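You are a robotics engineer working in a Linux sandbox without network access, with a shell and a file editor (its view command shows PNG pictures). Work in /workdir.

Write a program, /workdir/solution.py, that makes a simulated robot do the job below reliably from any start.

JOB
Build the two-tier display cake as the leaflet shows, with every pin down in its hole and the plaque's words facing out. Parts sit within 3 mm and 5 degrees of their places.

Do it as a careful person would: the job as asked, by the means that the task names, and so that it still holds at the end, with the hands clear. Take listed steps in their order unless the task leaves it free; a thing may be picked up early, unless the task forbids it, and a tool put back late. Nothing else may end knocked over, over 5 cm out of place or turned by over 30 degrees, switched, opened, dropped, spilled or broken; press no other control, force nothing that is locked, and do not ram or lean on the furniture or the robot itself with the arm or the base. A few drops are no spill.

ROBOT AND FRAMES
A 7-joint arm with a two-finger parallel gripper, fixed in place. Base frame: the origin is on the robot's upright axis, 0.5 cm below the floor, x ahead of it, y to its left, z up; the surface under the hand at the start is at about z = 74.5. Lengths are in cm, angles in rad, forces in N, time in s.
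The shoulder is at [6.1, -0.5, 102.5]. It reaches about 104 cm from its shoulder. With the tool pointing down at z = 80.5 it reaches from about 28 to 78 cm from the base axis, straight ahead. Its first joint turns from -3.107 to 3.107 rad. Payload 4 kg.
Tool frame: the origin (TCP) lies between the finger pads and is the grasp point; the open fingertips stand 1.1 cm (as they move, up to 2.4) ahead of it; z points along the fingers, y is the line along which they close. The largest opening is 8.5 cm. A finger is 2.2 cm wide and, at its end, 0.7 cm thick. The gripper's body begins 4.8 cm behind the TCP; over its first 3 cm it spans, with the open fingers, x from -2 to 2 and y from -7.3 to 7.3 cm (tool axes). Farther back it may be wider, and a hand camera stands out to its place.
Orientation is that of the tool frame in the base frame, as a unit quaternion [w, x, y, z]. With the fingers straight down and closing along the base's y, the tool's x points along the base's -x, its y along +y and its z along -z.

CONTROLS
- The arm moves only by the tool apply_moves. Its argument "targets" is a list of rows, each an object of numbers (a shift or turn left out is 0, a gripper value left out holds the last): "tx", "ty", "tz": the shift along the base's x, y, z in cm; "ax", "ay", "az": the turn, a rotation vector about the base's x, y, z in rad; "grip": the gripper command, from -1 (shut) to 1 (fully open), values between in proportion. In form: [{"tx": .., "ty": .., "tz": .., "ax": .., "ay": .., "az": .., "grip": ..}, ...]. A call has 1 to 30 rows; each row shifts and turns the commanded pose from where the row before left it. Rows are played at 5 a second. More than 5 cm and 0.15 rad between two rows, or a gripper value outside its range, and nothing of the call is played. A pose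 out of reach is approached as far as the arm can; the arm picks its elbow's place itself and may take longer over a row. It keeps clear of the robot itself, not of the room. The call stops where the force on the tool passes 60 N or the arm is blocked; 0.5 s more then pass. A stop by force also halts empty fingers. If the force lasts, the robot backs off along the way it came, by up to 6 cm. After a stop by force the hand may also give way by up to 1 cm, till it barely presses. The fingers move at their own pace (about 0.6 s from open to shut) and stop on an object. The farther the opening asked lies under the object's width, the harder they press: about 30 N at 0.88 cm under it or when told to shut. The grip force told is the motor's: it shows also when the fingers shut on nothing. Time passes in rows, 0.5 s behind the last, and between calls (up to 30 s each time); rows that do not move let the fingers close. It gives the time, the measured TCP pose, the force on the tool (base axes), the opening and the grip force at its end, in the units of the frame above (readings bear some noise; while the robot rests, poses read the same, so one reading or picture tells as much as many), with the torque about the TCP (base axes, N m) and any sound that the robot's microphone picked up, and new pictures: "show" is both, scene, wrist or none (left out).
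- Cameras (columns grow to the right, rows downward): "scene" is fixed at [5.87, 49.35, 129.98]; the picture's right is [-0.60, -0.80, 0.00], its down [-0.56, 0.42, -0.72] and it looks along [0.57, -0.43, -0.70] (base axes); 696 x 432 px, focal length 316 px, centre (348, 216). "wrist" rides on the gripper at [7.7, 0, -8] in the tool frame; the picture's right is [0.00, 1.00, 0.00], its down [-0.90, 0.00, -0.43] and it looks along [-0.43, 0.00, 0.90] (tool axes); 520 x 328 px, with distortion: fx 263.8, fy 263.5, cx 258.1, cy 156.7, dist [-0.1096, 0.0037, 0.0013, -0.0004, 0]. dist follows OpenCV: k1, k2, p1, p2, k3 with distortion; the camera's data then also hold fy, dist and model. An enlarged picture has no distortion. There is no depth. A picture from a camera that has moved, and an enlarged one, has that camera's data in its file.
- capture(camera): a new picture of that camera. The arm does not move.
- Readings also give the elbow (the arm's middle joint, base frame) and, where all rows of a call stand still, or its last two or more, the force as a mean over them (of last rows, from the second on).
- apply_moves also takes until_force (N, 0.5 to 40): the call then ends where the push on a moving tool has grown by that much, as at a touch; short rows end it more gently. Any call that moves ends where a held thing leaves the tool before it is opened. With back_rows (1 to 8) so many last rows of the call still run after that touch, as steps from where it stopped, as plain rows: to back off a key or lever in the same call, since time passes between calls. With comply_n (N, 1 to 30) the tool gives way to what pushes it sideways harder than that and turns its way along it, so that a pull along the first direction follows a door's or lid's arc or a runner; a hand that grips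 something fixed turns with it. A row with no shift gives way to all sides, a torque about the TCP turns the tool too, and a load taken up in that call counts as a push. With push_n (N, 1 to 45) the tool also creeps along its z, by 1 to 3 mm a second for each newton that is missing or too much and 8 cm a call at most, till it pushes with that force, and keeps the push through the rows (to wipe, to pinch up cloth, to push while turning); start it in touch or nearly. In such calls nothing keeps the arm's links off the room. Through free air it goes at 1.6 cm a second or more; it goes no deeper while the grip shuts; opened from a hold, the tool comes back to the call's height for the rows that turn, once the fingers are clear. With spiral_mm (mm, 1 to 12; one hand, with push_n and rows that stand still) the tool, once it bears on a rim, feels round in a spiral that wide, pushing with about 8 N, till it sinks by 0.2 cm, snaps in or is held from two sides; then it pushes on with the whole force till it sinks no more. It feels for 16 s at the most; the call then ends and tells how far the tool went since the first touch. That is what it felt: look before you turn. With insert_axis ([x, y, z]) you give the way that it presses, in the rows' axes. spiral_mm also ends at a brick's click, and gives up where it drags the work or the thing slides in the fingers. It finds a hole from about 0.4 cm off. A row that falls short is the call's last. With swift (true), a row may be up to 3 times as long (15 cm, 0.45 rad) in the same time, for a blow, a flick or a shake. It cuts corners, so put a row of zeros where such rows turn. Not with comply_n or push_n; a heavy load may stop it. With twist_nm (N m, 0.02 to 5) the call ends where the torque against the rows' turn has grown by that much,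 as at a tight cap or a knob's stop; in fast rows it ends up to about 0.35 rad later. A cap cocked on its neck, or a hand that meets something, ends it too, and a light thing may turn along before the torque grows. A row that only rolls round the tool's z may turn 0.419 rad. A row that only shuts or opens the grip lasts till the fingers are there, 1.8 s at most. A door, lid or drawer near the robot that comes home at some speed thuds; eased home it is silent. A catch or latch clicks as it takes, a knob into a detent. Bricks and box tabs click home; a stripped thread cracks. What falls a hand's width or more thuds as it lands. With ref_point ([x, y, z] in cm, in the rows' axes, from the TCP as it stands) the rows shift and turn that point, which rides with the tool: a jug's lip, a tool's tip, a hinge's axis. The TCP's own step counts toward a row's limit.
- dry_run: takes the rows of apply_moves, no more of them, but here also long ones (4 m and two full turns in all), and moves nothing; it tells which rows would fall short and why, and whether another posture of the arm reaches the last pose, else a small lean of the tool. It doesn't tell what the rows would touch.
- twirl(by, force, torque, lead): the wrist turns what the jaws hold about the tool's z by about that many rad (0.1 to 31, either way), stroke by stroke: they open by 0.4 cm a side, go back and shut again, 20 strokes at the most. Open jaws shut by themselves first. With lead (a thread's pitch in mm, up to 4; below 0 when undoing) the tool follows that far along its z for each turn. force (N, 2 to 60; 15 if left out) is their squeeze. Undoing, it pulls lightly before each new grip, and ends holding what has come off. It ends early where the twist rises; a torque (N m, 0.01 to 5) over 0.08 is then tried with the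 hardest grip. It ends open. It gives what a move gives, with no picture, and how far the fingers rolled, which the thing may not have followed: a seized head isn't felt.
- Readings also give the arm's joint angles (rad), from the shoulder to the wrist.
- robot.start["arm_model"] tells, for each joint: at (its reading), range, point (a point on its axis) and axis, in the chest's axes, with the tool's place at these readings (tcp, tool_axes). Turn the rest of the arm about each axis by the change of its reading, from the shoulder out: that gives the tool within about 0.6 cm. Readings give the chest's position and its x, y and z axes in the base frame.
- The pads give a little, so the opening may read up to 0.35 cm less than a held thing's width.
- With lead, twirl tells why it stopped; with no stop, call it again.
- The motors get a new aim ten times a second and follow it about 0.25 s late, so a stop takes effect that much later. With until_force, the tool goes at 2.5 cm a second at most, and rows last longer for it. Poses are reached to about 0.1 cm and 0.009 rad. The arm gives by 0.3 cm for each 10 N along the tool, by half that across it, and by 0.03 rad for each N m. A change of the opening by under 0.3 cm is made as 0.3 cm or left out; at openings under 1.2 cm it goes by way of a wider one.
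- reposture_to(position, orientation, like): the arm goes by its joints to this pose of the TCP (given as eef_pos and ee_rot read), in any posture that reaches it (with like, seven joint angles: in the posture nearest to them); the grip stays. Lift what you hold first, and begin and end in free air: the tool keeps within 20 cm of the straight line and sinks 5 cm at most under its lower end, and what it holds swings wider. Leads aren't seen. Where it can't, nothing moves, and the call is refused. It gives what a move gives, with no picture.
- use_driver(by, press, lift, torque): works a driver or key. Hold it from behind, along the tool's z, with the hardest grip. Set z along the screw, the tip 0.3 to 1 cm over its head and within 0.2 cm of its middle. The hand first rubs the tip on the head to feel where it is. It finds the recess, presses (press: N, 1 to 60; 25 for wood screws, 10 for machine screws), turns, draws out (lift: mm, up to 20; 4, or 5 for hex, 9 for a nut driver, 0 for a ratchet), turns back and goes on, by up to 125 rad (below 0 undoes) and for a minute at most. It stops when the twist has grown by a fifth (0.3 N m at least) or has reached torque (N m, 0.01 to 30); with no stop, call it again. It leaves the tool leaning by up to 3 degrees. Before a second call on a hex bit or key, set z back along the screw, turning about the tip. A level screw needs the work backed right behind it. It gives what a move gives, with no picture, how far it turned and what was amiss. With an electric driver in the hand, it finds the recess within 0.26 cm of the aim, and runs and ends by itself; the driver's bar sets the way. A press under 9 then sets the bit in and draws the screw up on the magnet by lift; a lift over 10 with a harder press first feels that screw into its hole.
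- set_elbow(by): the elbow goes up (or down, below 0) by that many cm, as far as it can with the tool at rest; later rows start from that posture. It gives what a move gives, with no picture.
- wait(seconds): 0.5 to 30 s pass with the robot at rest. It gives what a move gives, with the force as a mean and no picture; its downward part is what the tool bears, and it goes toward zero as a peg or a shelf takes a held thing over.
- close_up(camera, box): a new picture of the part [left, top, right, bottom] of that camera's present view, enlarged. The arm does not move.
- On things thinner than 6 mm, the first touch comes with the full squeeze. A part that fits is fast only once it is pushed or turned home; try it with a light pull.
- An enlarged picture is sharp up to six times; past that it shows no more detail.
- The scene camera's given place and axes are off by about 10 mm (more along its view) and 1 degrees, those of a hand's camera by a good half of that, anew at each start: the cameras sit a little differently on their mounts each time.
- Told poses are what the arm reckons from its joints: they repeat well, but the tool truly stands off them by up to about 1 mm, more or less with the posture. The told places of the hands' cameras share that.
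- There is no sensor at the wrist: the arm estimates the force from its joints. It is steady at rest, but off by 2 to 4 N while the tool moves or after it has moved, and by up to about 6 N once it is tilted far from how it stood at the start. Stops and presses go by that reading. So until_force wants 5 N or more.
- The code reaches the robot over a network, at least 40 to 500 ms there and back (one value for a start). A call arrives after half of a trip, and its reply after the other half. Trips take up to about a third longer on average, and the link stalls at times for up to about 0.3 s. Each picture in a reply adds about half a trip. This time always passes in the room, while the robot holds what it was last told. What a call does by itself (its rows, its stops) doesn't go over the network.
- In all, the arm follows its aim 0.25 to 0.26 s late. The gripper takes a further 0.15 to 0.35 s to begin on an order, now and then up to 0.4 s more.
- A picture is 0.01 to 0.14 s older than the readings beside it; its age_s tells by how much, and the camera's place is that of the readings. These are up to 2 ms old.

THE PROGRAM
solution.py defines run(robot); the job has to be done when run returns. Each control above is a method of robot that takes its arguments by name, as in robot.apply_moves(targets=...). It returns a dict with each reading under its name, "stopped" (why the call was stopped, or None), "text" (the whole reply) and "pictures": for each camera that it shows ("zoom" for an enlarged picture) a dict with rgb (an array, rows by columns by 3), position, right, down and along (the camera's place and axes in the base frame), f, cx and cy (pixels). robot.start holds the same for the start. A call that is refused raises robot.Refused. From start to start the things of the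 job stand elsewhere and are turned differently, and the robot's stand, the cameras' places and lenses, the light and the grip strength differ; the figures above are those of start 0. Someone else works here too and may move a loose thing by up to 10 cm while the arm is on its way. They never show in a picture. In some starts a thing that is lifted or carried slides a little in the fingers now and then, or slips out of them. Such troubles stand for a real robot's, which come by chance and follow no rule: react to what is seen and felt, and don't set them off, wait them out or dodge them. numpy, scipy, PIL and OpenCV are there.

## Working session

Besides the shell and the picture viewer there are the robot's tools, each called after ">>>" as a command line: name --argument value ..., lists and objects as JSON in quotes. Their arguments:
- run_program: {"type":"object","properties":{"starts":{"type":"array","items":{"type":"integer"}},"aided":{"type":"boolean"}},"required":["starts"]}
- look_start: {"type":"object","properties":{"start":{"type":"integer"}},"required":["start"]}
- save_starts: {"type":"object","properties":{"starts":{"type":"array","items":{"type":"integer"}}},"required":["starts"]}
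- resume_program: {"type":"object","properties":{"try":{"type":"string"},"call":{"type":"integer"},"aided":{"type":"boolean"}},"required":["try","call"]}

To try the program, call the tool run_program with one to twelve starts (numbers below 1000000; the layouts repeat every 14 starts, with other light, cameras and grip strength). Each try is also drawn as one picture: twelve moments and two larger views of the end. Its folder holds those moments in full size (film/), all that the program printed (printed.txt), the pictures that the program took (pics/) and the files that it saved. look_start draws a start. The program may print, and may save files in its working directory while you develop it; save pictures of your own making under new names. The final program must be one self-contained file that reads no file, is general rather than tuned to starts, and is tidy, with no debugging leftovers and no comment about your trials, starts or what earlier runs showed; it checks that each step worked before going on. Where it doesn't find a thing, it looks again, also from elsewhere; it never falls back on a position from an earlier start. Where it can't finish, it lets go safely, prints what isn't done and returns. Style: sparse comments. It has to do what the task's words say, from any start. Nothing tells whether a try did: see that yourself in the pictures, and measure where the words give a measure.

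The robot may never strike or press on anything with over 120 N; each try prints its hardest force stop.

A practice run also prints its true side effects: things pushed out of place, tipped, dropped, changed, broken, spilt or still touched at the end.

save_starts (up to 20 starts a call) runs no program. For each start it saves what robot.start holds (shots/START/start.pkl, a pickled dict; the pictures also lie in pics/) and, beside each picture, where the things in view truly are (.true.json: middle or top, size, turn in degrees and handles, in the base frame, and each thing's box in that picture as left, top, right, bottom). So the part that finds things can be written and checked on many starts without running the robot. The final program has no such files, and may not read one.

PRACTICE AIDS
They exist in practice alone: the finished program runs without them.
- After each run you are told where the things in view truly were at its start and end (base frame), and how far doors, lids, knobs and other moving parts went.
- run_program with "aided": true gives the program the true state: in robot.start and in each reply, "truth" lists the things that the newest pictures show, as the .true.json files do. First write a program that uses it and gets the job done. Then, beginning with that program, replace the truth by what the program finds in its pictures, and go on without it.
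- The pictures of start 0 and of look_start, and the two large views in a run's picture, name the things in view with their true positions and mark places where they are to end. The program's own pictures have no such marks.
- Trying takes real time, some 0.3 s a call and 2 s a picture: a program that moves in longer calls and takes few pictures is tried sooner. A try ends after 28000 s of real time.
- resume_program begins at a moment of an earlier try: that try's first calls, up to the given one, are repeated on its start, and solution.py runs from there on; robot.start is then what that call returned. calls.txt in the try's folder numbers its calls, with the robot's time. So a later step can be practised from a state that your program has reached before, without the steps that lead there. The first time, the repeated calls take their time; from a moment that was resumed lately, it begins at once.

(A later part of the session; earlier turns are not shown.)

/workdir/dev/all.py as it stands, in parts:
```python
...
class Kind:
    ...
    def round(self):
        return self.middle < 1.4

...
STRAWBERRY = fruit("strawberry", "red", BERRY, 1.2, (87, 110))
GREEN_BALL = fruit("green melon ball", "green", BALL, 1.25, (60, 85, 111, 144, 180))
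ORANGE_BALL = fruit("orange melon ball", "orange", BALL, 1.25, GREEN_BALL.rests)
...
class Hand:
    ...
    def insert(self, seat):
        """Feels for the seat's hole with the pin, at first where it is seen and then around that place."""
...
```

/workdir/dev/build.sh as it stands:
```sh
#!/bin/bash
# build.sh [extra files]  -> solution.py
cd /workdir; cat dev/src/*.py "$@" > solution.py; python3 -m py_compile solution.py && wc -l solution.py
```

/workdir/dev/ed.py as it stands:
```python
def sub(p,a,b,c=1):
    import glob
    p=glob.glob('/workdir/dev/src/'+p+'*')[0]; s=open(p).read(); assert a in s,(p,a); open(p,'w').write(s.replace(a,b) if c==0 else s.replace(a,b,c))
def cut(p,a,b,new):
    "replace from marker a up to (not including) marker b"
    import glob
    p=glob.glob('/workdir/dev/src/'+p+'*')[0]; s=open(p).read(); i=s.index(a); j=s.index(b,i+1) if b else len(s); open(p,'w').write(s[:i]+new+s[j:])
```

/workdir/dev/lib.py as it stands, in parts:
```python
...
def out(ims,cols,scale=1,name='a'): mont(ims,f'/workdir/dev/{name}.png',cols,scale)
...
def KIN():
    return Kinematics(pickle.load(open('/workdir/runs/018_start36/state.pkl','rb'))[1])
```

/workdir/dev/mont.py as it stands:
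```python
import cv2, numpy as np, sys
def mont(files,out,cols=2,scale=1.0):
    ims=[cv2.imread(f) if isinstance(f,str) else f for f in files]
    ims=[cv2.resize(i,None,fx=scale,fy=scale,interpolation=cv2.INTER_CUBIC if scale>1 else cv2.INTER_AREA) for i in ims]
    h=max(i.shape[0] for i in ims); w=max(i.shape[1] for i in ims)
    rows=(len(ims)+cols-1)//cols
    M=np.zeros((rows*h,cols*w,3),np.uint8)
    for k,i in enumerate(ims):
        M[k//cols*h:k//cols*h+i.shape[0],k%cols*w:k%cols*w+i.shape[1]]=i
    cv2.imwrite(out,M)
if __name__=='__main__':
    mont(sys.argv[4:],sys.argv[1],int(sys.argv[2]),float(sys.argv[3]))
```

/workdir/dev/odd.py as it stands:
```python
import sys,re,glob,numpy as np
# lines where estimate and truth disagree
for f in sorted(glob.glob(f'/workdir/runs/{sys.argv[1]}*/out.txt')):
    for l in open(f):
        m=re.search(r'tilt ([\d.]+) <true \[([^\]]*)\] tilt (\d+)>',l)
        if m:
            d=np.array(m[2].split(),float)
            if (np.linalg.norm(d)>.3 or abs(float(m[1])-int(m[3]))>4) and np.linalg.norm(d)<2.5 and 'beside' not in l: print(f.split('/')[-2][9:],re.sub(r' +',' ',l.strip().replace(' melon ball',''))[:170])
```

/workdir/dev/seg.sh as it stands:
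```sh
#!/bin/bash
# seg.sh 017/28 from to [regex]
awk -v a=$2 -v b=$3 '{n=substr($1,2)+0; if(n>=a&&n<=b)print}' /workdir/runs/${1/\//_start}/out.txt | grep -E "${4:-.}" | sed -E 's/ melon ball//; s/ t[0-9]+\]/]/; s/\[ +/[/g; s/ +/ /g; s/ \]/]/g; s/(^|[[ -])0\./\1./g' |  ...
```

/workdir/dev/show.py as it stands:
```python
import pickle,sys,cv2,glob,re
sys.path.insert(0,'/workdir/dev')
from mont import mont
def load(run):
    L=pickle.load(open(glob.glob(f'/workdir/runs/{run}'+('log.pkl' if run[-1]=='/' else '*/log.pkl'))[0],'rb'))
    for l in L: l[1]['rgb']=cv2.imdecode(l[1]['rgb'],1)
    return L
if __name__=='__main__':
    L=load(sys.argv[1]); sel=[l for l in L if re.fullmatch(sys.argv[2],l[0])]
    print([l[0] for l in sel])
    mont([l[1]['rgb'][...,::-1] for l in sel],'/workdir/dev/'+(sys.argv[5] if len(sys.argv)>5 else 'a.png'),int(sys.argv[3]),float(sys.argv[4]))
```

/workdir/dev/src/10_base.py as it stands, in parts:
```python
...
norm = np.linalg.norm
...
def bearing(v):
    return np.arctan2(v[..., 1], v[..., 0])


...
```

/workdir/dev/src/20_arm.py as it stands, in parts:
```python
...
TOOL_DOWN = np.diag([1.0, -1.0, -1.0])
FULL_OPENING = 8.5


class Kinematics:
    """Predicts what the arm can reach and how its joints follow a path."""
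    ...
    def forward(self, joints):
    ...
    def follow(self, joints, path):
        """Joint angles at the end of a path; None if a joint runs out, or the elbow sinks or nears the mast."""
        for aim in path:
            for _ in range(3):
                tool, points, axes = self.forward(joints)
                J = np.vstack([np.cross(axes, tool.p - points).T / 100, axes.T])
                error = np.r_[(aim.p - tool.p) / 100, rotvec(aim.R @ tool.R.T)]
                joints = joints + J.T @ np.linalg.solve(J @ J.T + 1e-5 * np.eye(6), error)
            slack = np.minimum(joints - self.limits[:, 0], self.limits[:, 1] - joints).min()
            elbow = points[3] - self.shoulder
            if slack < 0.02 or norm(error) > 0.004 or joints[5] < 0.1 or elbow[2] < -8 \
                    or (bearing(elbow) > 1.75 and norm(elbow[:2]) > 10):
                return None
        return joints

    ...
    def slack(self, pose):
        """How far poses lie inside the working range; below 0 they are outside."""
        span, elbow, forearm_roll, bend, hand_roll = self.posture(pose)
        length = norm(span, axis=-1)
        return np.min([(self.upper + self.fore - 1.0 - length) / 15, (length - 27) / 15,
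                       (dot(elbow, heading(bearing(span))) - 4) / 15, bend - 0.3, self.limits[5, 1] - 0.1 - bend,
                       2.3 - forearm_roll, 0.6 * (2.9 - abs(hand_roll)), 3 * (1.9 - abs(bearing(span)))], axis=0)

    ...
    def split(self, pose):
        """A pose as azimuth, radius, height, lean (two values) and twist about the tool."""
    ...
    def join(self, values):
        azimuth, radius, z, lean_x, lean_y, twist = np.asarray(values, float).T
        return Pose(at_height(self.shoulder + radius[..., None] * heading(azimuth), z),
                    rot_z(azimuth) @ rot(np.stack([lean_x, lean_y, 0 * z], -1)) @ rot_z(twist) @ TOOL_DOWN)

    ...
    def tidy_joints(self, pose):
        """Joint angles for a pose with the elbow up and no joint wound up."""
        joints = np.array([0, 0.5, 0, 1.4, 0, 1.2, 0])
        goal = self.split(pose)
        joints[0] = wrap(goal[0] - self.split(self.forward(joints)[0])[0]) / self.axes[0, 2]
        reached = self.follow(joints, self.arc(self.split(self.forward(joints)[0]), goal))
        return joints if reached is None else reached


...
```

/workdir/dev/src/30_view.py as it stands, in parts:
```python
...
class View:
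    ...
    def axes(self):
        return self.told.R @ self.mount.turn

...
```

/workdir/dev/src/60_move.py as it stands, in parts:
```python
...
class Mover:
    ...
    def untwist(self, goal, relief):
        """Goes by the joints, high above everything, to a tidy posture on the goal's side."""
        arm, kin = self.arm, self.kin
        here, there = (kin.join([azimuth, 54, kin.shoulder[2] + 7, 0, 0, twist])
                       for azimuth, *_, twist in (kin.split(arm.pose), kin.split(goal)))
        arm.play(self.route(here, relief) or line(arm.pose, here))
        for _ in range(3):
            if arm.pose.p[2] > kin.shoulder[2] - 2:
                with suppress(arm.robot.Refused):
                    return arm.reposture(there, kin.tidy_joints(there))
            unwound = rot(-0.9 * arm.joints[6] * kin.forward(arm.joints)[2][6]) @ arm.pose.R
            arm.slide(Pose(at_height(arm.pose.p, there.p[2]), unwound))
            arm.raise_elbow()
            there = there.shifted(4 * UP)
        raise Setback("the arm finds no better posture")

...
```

```bash
cd /workdir; W=260 dev/seg.sh 029/61 305 480; echo; W=220 dev/seg.sh 029/50 265 300
```

```text
[306 p99] set_elbow [1.37 .55 -.2 1.81 .15 .8 -.27]
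[308 p100] measured green [14.88 44.47 75.83] tilt 86.3 <true [.16 -.07 .] tilt 85> 3
[308 p100] plan cost 1.83 lean 41 gamma 45 skew 0 gc .35 room 1.3 seat [5.44 4.56 .]
[310 p100] set_elbow [1.36 .5 -.22 1.9 .47 .85 1.67]
[312 p100] reposture_to [1.61 .58 .45 .94 -.24 1.67 -1.81]
[315 p101] last look [-.03 -.02 .]
[317 p101] gripped 2.56 2.7 17.8 [-. .01 .1]
[319 p102] in hand green [14.89 44.43 79.8] tilt 86.1 <true [.15 -.03 .14] tilt 85> [.04 .01 .08] [.08 -.05 -.08]
[320 p102] set_elbow [1.8 .96 .13 1.39 .43 1.32 -2.49]
[322 p102] reposture_to [1. .58 .4 .94 -.21 1.66 -1.7]
[324 p103] track 10 12 [.01 .03 .01] [.04 .04 .05 .05]
[325 p104] in hand green [38.89 36.71 90.65] tilt .4 <true [.01 -.12 -.1] tilt 2> [.04 .01 .08] [-.01 .05 .01]
[327 p104] felt [-.01 .02 -.04] True F[2.2 . 3.9]
[328 p104] press [-.01 .02 -.05] F[1.1 -1.7 15.]
[331 p105] seated True green [38.97 36.75 83.66] tilt .0 <true [.03 -.05 -.21] tilt 0> [. .01 -.08]
[332 p105] set_elbow [.43 .69 .12 1.7 -.93 1.19 -.79]
[333 p105] REFUSED reposture_to it found no way there; nothing moved
[335 p105] set_elbow [.85 .57 .07 .92 -.04 1.66 -.27]
[335 p105] REFUSED reposture_to it found no way there; nothing moved
[337 p105] set_elbow [.82 .59 .02 .76 -.01 1.8 -.04]
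[338 p105] reposture_to [1.91 .67 .68 .55 -.45 2.01 -2.01]
[339 p105] SHORT arm can: row 1 (row 1: the arm would meet the robot's body; short by 2.6 cm and .017 rad)
[339 p105] SETBACK the arm stopped on its way (out of reach)
[340 p105] set_elbow [1.96 .66 .78 .61 -.49 1.96 -1.98]
[341 p105] SHORT arm can: row 1 (row 1: the arm would meet the robot's body; short by 3.5 cm and .0 rad)
[342 p105] reposture_to [.9 .57 .01 .92 -. 1.66 .01]
[350 p109] track 48 48 [-.02 .07 -.08] [.08 .08 .08 .09]
[362 p114] set_elbow [1.44 .4 -.41 1.39 .16 1.38 -.14]
[363 p114] REFUSED reposture_to it found no way there; nothing moved
[365 p114] set_elbow [1.66 .57 -.12 .92 .06 1.65 .07]
[365 p114] REFUSED reposture_to it found no way there; nothing moved
[367 p114] set_elbow [1.68 .59 -.1 .76 .06 1.8 .02]
[367 p114] REFUSED reposture_to it found no way there; nothing moved
[369 p114] set_elbow [1.69 .64 -.09 .54 .07 1.96 .01]
[370 p114] set_elbow [1.69 .64 -.09 .54 .07 1.96 .01]
[371 p114] REFUSED reposture_to it found no way there; nothing moved
[373 p114] set_elbow [1.66 .57 -.12 .93 .06 1.65 -.]
[373 p114] REFUSED reposture_to it found no way there; nothing moved
[375 p114] set_elbow [1.67 .59 -.12 .76 .07 1.79 .]
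[375 p114] REFUSED reposture_to it found no way there; nothing moved
[377 p114] set_elbow [1.68 .64 -.11 .54 .07 1.96 .01]
[398 p124] set_elbow [1.52 .3 -.25 1.79 .27 .34 -.24]
[399 p124] REFUSED reposture_to it found no way there; nothing moved
[401 p124] set_elbow [1.59 .59 -.27 .91 .14 1.66 -.02]
[401 p124] REFUSED reposture_to it found no way there; nothing moved
[403 p124] set_elbow [1.61 .61 -.27 .75 .15 1.8 .01]
[403 p124] REFUSED reposture_to it found no way there; nothing moved
[405 p124] set_elbow [1.64 .65 -.26 .54 .16 1.97 .01]
[405 p124] stock [40.76 43.68 82.32] -144.8 orang[16. 34.9 75.9]; pilla[30.3 24.2 78.2]; pilla[38. 11.4 78.2]; candl[44.8 22.2 79.9]; candl[47.3 18.7 79.9]; candl[51.5 4.7 79.9]; candl[50. 14.7 79.9]; candl[52.5 10.9 79.9]; orang[4.8 54.9 75.9]; candl[55.3 7.2
[410 p126] set_elbow [1.66 .81 -.2 1.36 .24 .75 .65]
[411 p126] REFUSED reposture_to it found no way there; nothing moved
[413 p126] set_elbow [1.7 .58 -.12 .91 .06 1.66 .12]
[413 p126] REFUSED reposture_to it found no way there; nothing moved
[415 p126] set_elbow [1.71 .59 -.1 .77 .05 1.78 .02]
[415 p126] REFUSED reposture_to it found no way there; nothing moved
[417 p126] set_elbow [1.73 .64 -.09 .53 .06 1.97 .01]
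[417 p126] SETBACK the arm finds no better posture
[425 p130] track 48 48 [-.01 .01 -.06] [.08 .08 .1 .11]
[462 p148] stock [40.75 43.69 82.35] -144.8 orang[16. 34.9 75.9]; pilla[30.3 24.2 78.2]; pilla[38. 11.4 78.2]; candl[44.5 22.4 79.9]; candl[47.3 18.7 79.9]; candl[51.5 4.7 79.9]; candl[49.8 14.9 79.9]; candl[52.5 11.2 79.9]; orang[4.8 54.9 75.9]; candl[55.3 7.
[467 p150] set_elbow [1.45 .89 -.2 1.2 -.05 .92 -.7]
[468 p150] REFUSED reposture_to it found no way there; nothing moved
[470 p150] set_elbow [1.51 .59 -.3 .92 .16 1.66 -.14]
[470 p150] REFUSED reposture_to it found no way there; nothing moved
[472 p150] set_elbow [1.51 .61 -.32 .75 .18 1.8 -.01]
[472 p150] REFUSED reposture_to it found no way there; nothing moved
[474 p150] set_elbow [1.55 .65 -.31 .53 .2 1.98 .01]
[474 p150] SETBACK the arm finds no better posture
[475 p150] END 6 real 577 cpu 91

[265 p95] in hand strawberry [16.85 65.76 79.38] tilt 110.6 <true [-.08 -.02 -.07] tilt 110> [.05 -.01 -.02] [-.08 -.08 -.6]
[268 p95] felt [-.01 -.07 -.21] True F[.5 -1.2 -.4]
[275 p97] set_elbow [1.42 .93 -.04 1.1 -.22 1.19 .77]
[276 p97] REFUSED reposture_to it found no way there; nothing moved
[278 p97] set_elbow [1.63 .57 .15 .92 -.08 1.66 .09]
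[278 p97] REFUSED reposture_to it found no way there; nothing moved
[280 p97] set_elbow [1.63 .58 .16 .77 -.09 1.79 .01]
[280 p97] REFUSED reposture_to it found no way there; nothing moved
[282 p97] set_elbow [1.61 .63 .15 .55 -.1 1.97 -.01]
[282 p97] SETBACK the arm finds no better posture
[290 p101] track 48 48 [.02 -.06 .03] [.07 .08 .09 .13]
```

```bash
cd /workdir && grep -h "SHORT" runs/*/out.txt | sed -E 's/^\[[^]]*\]//; s/[0-9.]+/N/g' | sort | uniq -c | sort -rn | head -8 | cut -c1-220; grep -c "REFUSED" runs/02[1-9]*/out.txt | grep -v ':0' | tr '\n' ' '; cat > /tmp/t.py <<'E'
import sys; sys.path.insert(0,'/workdir/dev')
from lib import *
import re
R=[]
for d in sorted(glob.glob('/workdir/runs/0[12]*')):
    if not os.path.exists(d+'/state.pkl'): continue
    try: S,st=pickle.load(open(d+'/state.pkl','rb')); k=Kinematics(st)
    except Exception: continue
    for s in S:
        j=s['arm'][1]; T,P,A=k.forward(j); e=P[3]-k.shoulder; R.append((bearing(e),norm(e[:2]),bearing(T.p-k.shoulder),d[-11:],s['n'],j))
    for l in open(d+'/out.txt'):
        m=re.search(r'\[(\d+) .*(set_elbow|reposture_to) \[([^\]]*)\]',l)
        if m:
            j=np.array(m[3].split(),float); T,P,A=k.forward(j); e=P[3]-k.shoulder; R.append((bearing(e),norm(e[:2]),bearing(T.p-k.shoulder),d[-11:],m[1]+m[2][:3],j))
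R.sort(key=lambda r:-r[0])
for r in R[:26]: print(np.array(r[:3]),*r[3:])
print(k.shoulder,k.points,k.limits.T)
E
python3 /tmp/t.py
```

```text
     13  SHORT arm can: row N (row N: the arm would meet the robot's body; short by N cm and N rad)
      1  SHORT m can: row N (row N: the arm would meet the robot's body; short by N cm and N rad)
runs/024_start60/out.txt:6 runs/029_start50/out.txt:3 runs/029_start54/out.txt:1 runs/029_start61/out.txt:17 runs/029_start62/out.txt:1 runs/029_start63/out.txt:3 runs/029_start64/out.txt:8 [ 2.01 27.65  1.63] 018_start32 442 [ 2.03  0.71  0.46  1.69 -0.16  0.65 -1.76]
[ 2.01 27.65  1.63] 018_start32 442 [ 2.03  0.71  0.46  1.69 -0.16  0.65 -1.76]
[ 1.98 28.72  0.95] 018_start31 90 [ 2.01  0.74  0.8   2.23  0.9   0.26 -1.87]
[ 1.98 28.72  0.95] 018_start31 90 [ 2.01  0.74  0.8   2.23  0.9   0.26 -1.87]
[ 1.97 29.04  1.71] 024_start50 540 [ 1.99  0.76  0.31  1.5  -0.04  0.76 -1.85]
[ 1.97 29.04  1.71] 024_start50 540 [ 1.99  0.76  0.31  1.5  -0.04  0.76 -1.85]
[ 1.96 29.05  1.23] 029_start55 458 [ 1.99  0.75  0.54  1.97  0.93  0.42 -1.76]
[ 1.96 29.05  1.23] 029_start55 458 [ 1.99  0.75  0.54  1.97  0.93  0.42 -1.76]
[ 1.96 29.14  1.23] 029_start55 504 [ 1.98  0.76  0.54  1.96  0.93  0.42 -1.78]
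[ 1.96 29.14  1.23] 029_start55 504 [ 1.98  0.76  0.54  1.96  0.93  0.42 -1.78]
[ 1.95 27.52  1.71] 029_start64 219rep [ 1.98  0.7   0.99  0.56 -0.65  2.05 -1.44]
[ 1.94 27.52  1.71] 029_start64 231rep [ 1.97  0.7   0.97  0.55 -0.64  2.05 -1.51]
[ 1.93 26.17  1.72] 029_start61 340set [ 1.96  0.66  0.78  0.61 -0.49  1.96 -1.98]
[ 1.93 30.69  1.64] 022_start35 331 [ 1.95  0.81  0.38  1.42 -0.11  0.8  -1.8 ]
[ 1.93 30.69  1.64] 022_start35 331 [ 1.95  0.81  0.38  1.42 -0.11  0.8  -1.8 ]
[ 1.93 26.33  1.72] 029_start61 339 [ 1.96  0.67  0.78  0.61 -0.49  1.97 -1.98]
[ 1.93 29.77  1.21] 024_start60 246 [ 1.95  0.78  0.61  1.86  0.25  0.56 -1.7 ]
[ 1.93 29.22  1.21] 024_start60 353 [ 1.95  0.76  0.59  1.91  0.33  0.51 -1.75]
[ 1.92 30.93  1.53] 021_start34 346 [ 1.95  0.81  0.75  1.46 -0.72  0.89 -1.67]
[ 1.92 30.93  1.53] 021_start34 346 [ 1.95  0.81  0.75  1.46 -0.72  0.89 -1.67]
[ 1.92 29.65  1.21] 024_start60 309 [ 1.94  0.77  0.61  1.86  0.24  0.56 -1.68]
[ 1.92 30.69  0.9 ] 016_start28 468 [ 1.94  0.81  0.82  2.19  0.78  0.22 -1.76]
[ 1.92 30.69  0.9 ] 016_start28 468 [ 1.94  0.81  0.82  2.19  0.78  0.22 -1.76]
[ 1.92 32.16  1.6 ] 022_start44 168 [ 1.93  0.87  0.25  1.45  0.4   0.61 -1.84]
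[ 1.92 32.16  1.6 ] 022_start44 168 [ 1.93  0.87  0.25  1.45  0.4   0.61 -1.84]
[ 1.91 31.19  1.51] 022_start44 419 [ 1.93  0.82  0.76  1.5  -0.76  0.85 -1.64]
[  6.01   0.01 102.49] [[  6.01   0.01  89.65]
 [  6.18  -0.5  102.49]
 [ 13.91   1.48 121.97]
 [ 21.72   4.59 141.26]
 [ 39.12  -5.79 136.34]
 [ 47.82 -11.33 133.93]
 [ 47.84 -11.31 117.19]] [[-3.05 -2.2  -3.05  0.03 -3.05 -2.04 -3.05]
 [ 3.05  2.2   3.05  2.53  3.05  2.04  3.05]]
```

View /workdir/runs/029_start61/film.png

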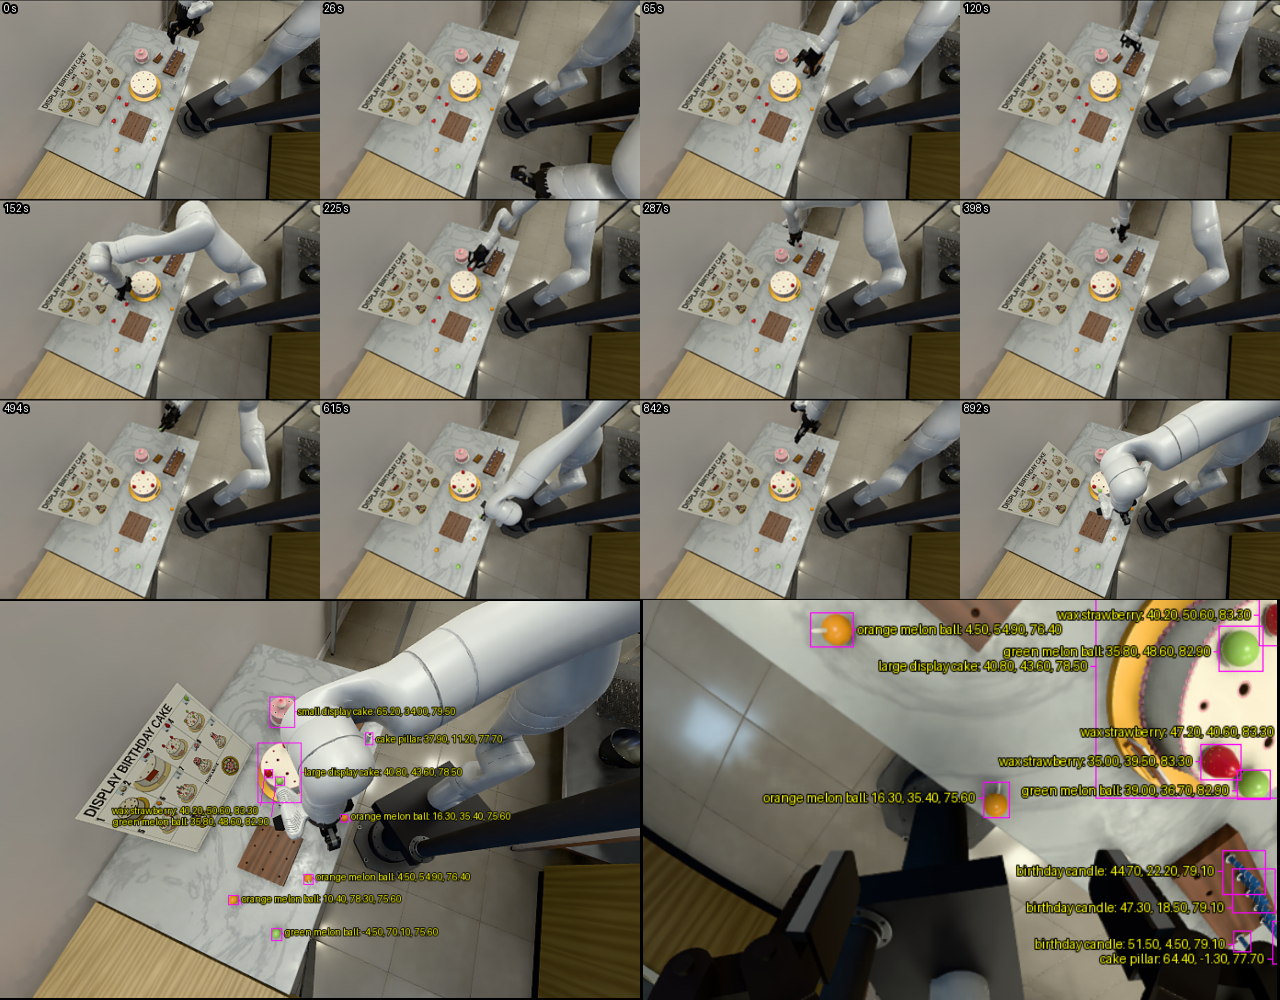

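```bash
cd /workdir && grep -B1 -A1 "SHORT" runs/*/out.txt | sed -E 's/runs\///; s/\/out.txt//; s/ melon ball//; s/arm can: //; s/the arm would meet the robot.s body/BODY/; s/ +/ /g' | cut -c1-150 | grep -v '^--' | head -50
```

```text
024_start50-[296 p96 t636] in hand green [43.12 25.16 79.34] tilt 144.9 <true [ 0.01 -0.03 0.11] tilt 144> [-0.02 -0.02 -0.03] [-0.21 -0.01 0.17]
024_start50:[297 p96 t645] SHORT m can: row 27 (row 27: BODY; short by 2.9 cm and 0.087 rad)
024_start50-[297 p96 t645] SETBACK the arm stopped on its way (None)
024_start60-[46 p22 t69] set_elbow [-0.97 0.21 0.79 2.24 0.88 0.73 -2.05]
024_start60:[62 p29 t102] SHORT row 9 (row 9: BODY; short by 1.8 cm and 0.035 rad)
024_start60-[63 p29 t103] set_elbow [ 1.92 0.76 -1.44 1.37 0.75 1.62 -0.64]
024_start60:[64 p29 t105] SHORT row 1 (row 1: BODY; short by 2.2 cm and 0.07 rad)
024_start60-[65 p29 t106] set_elbow [ 1.93 0.76 -1.44 1.38 0.76 1.62 -0.64]
024_start60:[66 p29 t107] SHORT row 1 (row 1: BODY; short by 3.0 cm and 0.0 rad)
024_start60-[66 p29 t107] REFUSED reposture_to it found no way there; nothing moved
024_start60:[67 p29 t108] SHORT row 1 (row 1: BODY; short by 0.9 cm and 0.105 rad)
024_start60-[68 p29 t109] set_elbow [ 1.93 0.76 -1.45 1.36 0.76 1.63 -0.6 ]
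024_start60-[68 p29 t109] REFUSED reposture_to it found no way there; nothing moved
024_start60:[69 p29 t110] SHORT row 1 (row 1: BODY; short by 0.9 cm and 0.052 rad)
024_start60-[70 p29 t111] set_elbow [ 1.93 0.76 -1.46 1.34 0.76 1.66 -0.54]
024_start60-[70 p29 t111] REFUSED reposture_to it found no way there; nothing moved
024_start60:[71 p29 t112] SHORT row 1 (row 1: BODY; short by 1.5 cm and 0.07 rad)
024_start60-[72 p29 t113] set_elbow [ 1.94 0.76 -1.46 1.33 0.76 1.67 -0.52]
024_start60-[73 p29 t114] set_elbow [ 1.94 0.76 -1.46 1.33 0.76 1.67 -0.52]
024_start60:[74 p29 t115] SHORT row 1 (row 1: BODY; short by 2.8 cm and 0.0 rad)
024_start60-[74 p29 t115] REFUSED reposture_to it found no way there; nothing moved
024_start60:[75 p29 t116] SHORT row 1 (row 1: BODY; short by 0.8 cm and 0.122 rad)
024_start60-[76 p29 t117] set_elbow [ 1.94 0.76 -1.46 1.33 0.76 1.67 -0.52]
024_start60-[76 p29 t117] REFUSED reposture_to it found no way there; nothing moved
024_start60:[77 p29 t118] SHORT row 1 (row 1: BODY; short by 1.8 cm and 0.122 rad)
024_start60-[78 p29 t119] set_elbow [ 1.94 0.76 -1.46 1.33 0.76 1.67 -0.52]
024_start60-[78 p29 t119] REFUSED reposture_to it found no way there; nothing moved
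024_start60:[79 p29 t120] SHORT row 1 (row 1: BODY; short by 1.9 cm and 0.07 rad)
024_start60-[80 p29 t121] set_elbow [ 1.94 0.76 -1.46 1.33 0.76 1.67 -0.52]
024_start60-[102 p36 t174] reposture_to [-2.91 0.57 0. 0.92 0. 1.65 0. ]
024_start60:[108 p37 t202] SHORT row 2 (row 2: BODY; short by 0.9 cm and 0.017 rad)
024_start60-[109 p37 t232] set_elbow [ 1.91 0.83 -1.56 1.77 1.49 1. -1.1 ]
029_start61-[338 p105 t684] reposture_to [ 1.91 0.67 0.68 0.55 -0.45 2.01 -2.01]
029_start61:[339 p105 t684] SHORT row 1 (row 1: BODY; short by 2.6 cm and 0.017 rad)
029_start61-[339 p105 t684] SETBACK the arm stopped on its way (out of reach)
029_start61-[340 p105 t685] set_elbow [ 1.96 0.66 0.78 0.61 -0.49 1.96 -1.98]
029_start61:[341 p105 t686] SHORT row 1 (row 1: BODY; short by 3.5 cm and 0.0 rad)
029_start61-[342 p105 t692] reposture_to [ 0.9 0.57 0.01 0.92 -0. 1.66 0.01]
```

```bash
cd /workdir/dev && python3 - <<'E'
from ed import *
sub('20_','bearing(elbow) > 1.75','bearing(elbow) > MAST_AZIMUTH')
sub('20_','3 * (1.9 - abs(bearing(span)))','3 * (MAST_AZIMUTH - abs(bearing(span)))')
sub('20_','FULL_OPENING = 8.5\n','FULL_OPENING = 8.5\nMAST_AZIMUTH = 1.92  # beyond this, the upper arm meets the camera mast\n')
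cut('20_','        goal = self.split(pose)\n','        reached = self.follow','''        goal, (tool, _, axes) = self.split(pose), self.forward(joints)
        joints[[0, 6]] = (goal - self.split(tool))[[0, 5]] / axes[[0, 6], 2]
''')
sub('60_','kin.join([azimuth, 54, kin.shoulder[2] + 7, 0, 0, twist])','kin.join([min(azimuth, MAST_AZIMUTH - 0.65), 54, kin.shoulder[2] + 7, 0, 0, twist])')
E
cd ..; cat > /tmp/t.py <<'E'
import sys; sys.path.insert(0,'/workdir/dev')
from lib import *
k=KIN()
for az in(-.5,1.27):
  for tw in(-3.3,-2.9,-2,0,2,2.9,3.3):
    p=k.join([az,54,109.5,0,0,tw]); print(az,tw,k.split(p)[5].round(2),k.tidy_joints(p))
E
python3 /tmp/t.py; for s in 50 54 55 62 63 64 65; do echo -n "$s: rep $(grep -c '] reposture' runs/029_start$s/out.txt) "; dev/seg.sh 029/$s 0 999 'squeeze' | tr '\n' ' '; dev/seg.sh 029/$s 0 999 'gripped' | awk '{print $6}' | sort -n | sed -n '1p;$p' | tr '\n' ' '; echo; done; grep -c '] reposture' runs/024*/out.txt | tr '\n' ' '; python3 dev/odd.py 029 | head -40
```

```text
-0.5 -3.3 2.98 [-0.5   0.57  0.01  0.92 -0.01  1.65  2.99]
-0.5 -2.9 -2.9 [-0.5   0.57  0.01  0.92 -0.    1.65 -2.89]
-0.5 -2 -2.0 [-0.5   0.57  0.01  0.92 -0.    1.65 -1.99]
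-0.5 0 -0.0 [-0.5   0.57  0.01  0.92 -0.    1.65  0.01]
-0.5 2 2.0 [-0.5   0.57  0.01  0.92 -0.    1.65  2.01]
-0.5 2.9 2.9 [-0.5   0.57  0.01  0.92 -0.01  1.65  2.91]
-0.5 3.3 -2.98 [-0.5   0.57  0.01  0.92 -0.    1.65 -2.98]
1.27 -3.3 2.98 [ 1.27  0.57  0.01  0.92 -0.01  1.65  2.99]
1.27 -2.9 -2.9 [ 1.27  0.57  0.01  0.92 -0.    1.65 -2.89]
1.27 -2 -2.0 [ 1.27  0.57  0.01  0.92 -0.    1.65 -1.99]
1.27 0 -0.0 [ 1.27  0.57  0.01  0.92 -0.    1.65  0.01]
1.27 2 2.0 [ 1.27  0.57  0.01  0.92 -0.    1.65  2.01]
1.27 2.9 2.9 [ 1.27  0.57  0.01  0.92 -0.01  1.65  2.91]
1.27 3.3 -2.98 [ 1.27  0.57  0.01  0.92 -0.    1.65 -2.98]
50: rep 6 [702 p235] squeeze .3 3.56 17.0 [704 p235] squeeze .42 3.56 25.1 25.1 44.2 
54: rep 7 [524 p169] squeeze .3 3.44 16.6 [526 p169] squeeze .42 3.44 18.9 18.9 28.2 
55: rep 5 [607 p200] squeeze .3 3.56 19.3 [670 p226] squeeze .3 3.43 18.9 18.9 39.9 
62: rep 13 [579 p177] squeeze .3 3.55 18.3 [581 p177] squeeze .42 3.55 18.9 18.9 38.8 
63: rep 11 [575 p178] squeeze .3 3.44 20.1 20.1 35.1 
64: rep 15 [666 p207] squeeze .3 3.55 16.4 [668 p207] squeeze .42 3.55 20.2 20.2 35.1 
65: rep 2 [494 p164] squeeze .3 3.43 17.2 [496 p164] squeeze .42 3.43 18.2 [498 p164] squeeze .54 3.43 17.9 [500 p164] squeeze .66 3.43 18.1 17.3 23.4 
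runs/024_start49/out.txt:5 runs/024_start50/out.txt:2 runs/024_start51/out.txt:1 runs/024_start52/out.txt:3 runs/024_start53/out.txt:1 runs/024_start54/out.txt:1 runs/024_start55/out.txt:1 runs/024_start56/out.txt:1 runs/024_start58/out.txt:2 runs/024_start59/out.txt:2 runs/024_start60/out.txt:4 runs/024_start61/out.txt:1 54 [591 p190 t1142] seated False candle [46.23 42.79 94.29] tilt 0.0 <true [ 0.07 -0.09 0.46] tilt 1> [0.05 0.05 0.34]
55 [182 p66 t381] in hand strawberry [32.89 56.64 80.18] tilt 111.2 <true [ 0.24 -0.07 -0.17] tilt 110> [ 0.01 -0.01 -0. ] [-0.07 0. 0.17]
55 [444 p152 t951] in hand orange [59.34 39.19 79.93] tilt 145.9 <true [ 0.27 -0.1 0.11] tilt 144> [-0.04 -0.02 -0. ] [0.03 0.07 0.08]
55 [490 p165 t1048] in hand orange [63.82 39.48 79.98] tilt 145.0 <true [ 0.2 -0.22 0.27] tilt 144> [-0.1 -0.01 0.02] [-0.01 -0.03 -0.02]
64 [421 p136 t834] measured green [23.19 74.93 75.12] tilt 56.0 <true [-0.04 0.18 0.09] tilt 61> 3
64 [429 p138 t849] in hand green [23.24 74.94 79.14] tilt 56.0 <true [-0.07 0.18 0.17] tilt 61> [-0.02 0.02 0.06] [ 2.27 0.04 -1.05]
64 [432 p140 t854] in hand green [53.55 43.74 89.83] tilt 0.5 <true [-0.15 0.06 -0.08] tilt 5> [-0. 0.01 0.05] [ 1.72 0.07 -0.8 ]
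64 [439 p142 t863] in hand green [53.56 43.6 89.93] tilt 0.4 <true [-0.15 -0. -0.08] tilt 6> [-0. 0.02 0.05] [ 1.68 0.06 -0.78]
64 [451 p143 t885] seated True green [53.86 43.54 82.93] tilt 0.0 <true [-0.26 0.06 -0.18] tilt 0> [-0.08 0.04 -0.24]
```

```bash
cd /workdir && W=200 dev/seg.sh 029/55 598 700 | grep -v set_elbow; echo; W=200 dev/seg.sh 029/64 240 253;  W=200 dev/seg.sh 029/64 421 452
```

```text
[601 p199] measured small cake [64.21 -1.05 80.69] tilt .1 <true [.09 -.15 -.09] tilt 0> 2
[601 p199] plan cost .08 lean 15 gamma 15 skew 0 gc .00 room 1.3 seat [. . 5.13]
[605 p200] last look [-.03 .01 .]
[607 p200] squeeze .3 3.56 19.3
[607 p200] gripped 3.56 3.5 19.3 [.02 -.02 -.02]
[609 p201] in hand small cake [64.16 -1.07 84.78] tilt .3 <true [.14 -.13 -.18] tilt 0> [.09 -.01 -.08] [-.03 .08 .03]
[610 p201] STOP stopped in row 5: the held thing left the tool; the commanded pose is now the measured one [64.51, 1.32, 91.72] F[.2 -.8 -.6]
[611 p201] SETBACK the arm stopped on its way (stopped in row 5: the held thing left the tool; the commanded pose is now the measured one)
[621 p205] track 47 48 [-.02 . -.2] [.07 .08 .09 .1]
[658 p223] stock [52.77 21.78 82.41] -167.8 candl[46.5 2.3 80.]; candl[48.3 -2. 80.]; candl[50. -6.2 80.]; candl[49.3 -16.5 80.]; candl[52. -10.5 80.]; candl[53.8 -14.7 80.]; small[65. -12. 80.5]
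[664 p225] measured small cake [64.91 -11.75 80.8] tilt 2.0 <true [.08 -.11 .] tilt 2> 2
[664 p225] plan cost .08 lean 13 gamma 15 skew 0 gc .00 room 1.3 seat [. . 5.13]
[668 p226] last look [-.03 -.04 -.]
[670 p226] squeeze .3 3.43 18.9
[670 p226] gripped 3.43 3.5 18.9 [.08 -.01 -.04]
[672 p227] in hand small cake [64.94 -11.78 84.86] tilt 2.1 <true [.05 -.09 -.06] tilt 2> [.05 -.01 -.04] [.05 .05 -.09]
[679 p230] track 18 18 [. -.02 -.15] [.07 .09 .09 .1]
[680 p231] in hand small cake [52.88 21.75 99.28] tilt .3 <true [.12 -.14 -.08] tilt 0> [.04 -. -.03] [.06 .06 -.06]
[682 p231] felt [. -. .99] True F[-.2 -1.7 .5]
[690 p234] track 19 19 [.02 -.01 -.11] [.07 .08 .08 .08]
[691 p235] in hand small cake [52.75 21.75 99.36] tilt .3 <true [.05 -.05 -.06] tilt 0> [.05 -.01 -.05] [.06 .07 -.08]
[693 p235] felt [.01 .07 .09] True F[-1.3 -1.5 -.2]
[694 p235] press [.02 .06 .08] F[-1.6 -.6 9.4]
[697 p236] seated True small cake [52.8 21.76 92.33] tilt .0 <true [.1 -.06 -.03] tilt 0> [.01 .05 .11]

[241 p80] last look [-.03 .07 -.04]
[243 p80] gripped 2.5 2.7 27.6 [.03 .01 .11]
[245 p81] in hand strawberry [-.41 58.16 79.2] tilt 111.2 <true [-.06 .01 -.09] tilt 110> [-.02 .03 -.] [-.03 .12 .04]
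[247 p82] track 9 9 [.1 -. .] [.03 .03 .05 .05]
[248 p83] in hand strawberry [44.89 46.4 90.36] tilt .5 <true [.11 -. -.01] tilt 3> [-.32 .03 -.22] [.07 .06 -.09]
[250 p83] felt [-. -.02 1.27] True F[-2.1 .6 1.4]
[252 p83] SETBACK a strawberry cannot be seated as it is held
[421 p136] measured green [23.19 74.93 75.12] tilt 56.0 <true [-.04 .18 .09] tilt 61> 3
[421 p136] plan cost 1.47 lean 31 gamma 25 skew 0 gc .35 room 1.3 seat [-6.67 2.43 .]
[425 p137] last look [-.05 .1 -.02]
[427 p137] gripped 2.56 2.7 34.4 [.02 -.04 .03]
[429 p138] in hand green [23.24 74.94 79.14] tilt 56.0 <true [-.07 .18 .17] tilt 61> [-.02 .02 .06] [2.27 .04 -1.05]
[431 p139] track 8 8 [.05 -.01 -.02] [.03 .04 .04 .05]
[432 p140] in hand green [53.55 43.74 89.83] tilt .5 <true [-.15 .06 -.08] tilt 5> [-. .01 .05] [1.72 .07 -.8]
[434 p140] felt [-.01 -. 1.29] True F[-1.6 -.6 2.6]
[438 p141] track 8 8 [.01 . -.01] [.03 .03 .05 .05]
[439 p142] in hand green [53.56 43.6 89.93] tilt .4 <true [-.15 -. -.08] tilt 6> [-. .02 .05] [1.68 .06 -.78]
[441 p142] felt [-.05 .01 1.28] True F[-1.2 -1.5 .5]
[444 p142] felt [.01 -.03 1.27] True F[-.9 -1.8 1.]
[447 p142] felt [-.01 .02 -.07] True F[.4 -1.2 .3]
[448 p142] press [-.01 . -.07] F[-2. -2.5 8.6]
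[451 p143] seated True green [53.86 43.54 82.93] tilt .0 <true [-.26 .06 -.18] tilt 0> [-.08 .04 -.24]
```

```bash
cd /workdir && dev/build.sh dev/x_dev.py
```

```text
2300 solution.py
```

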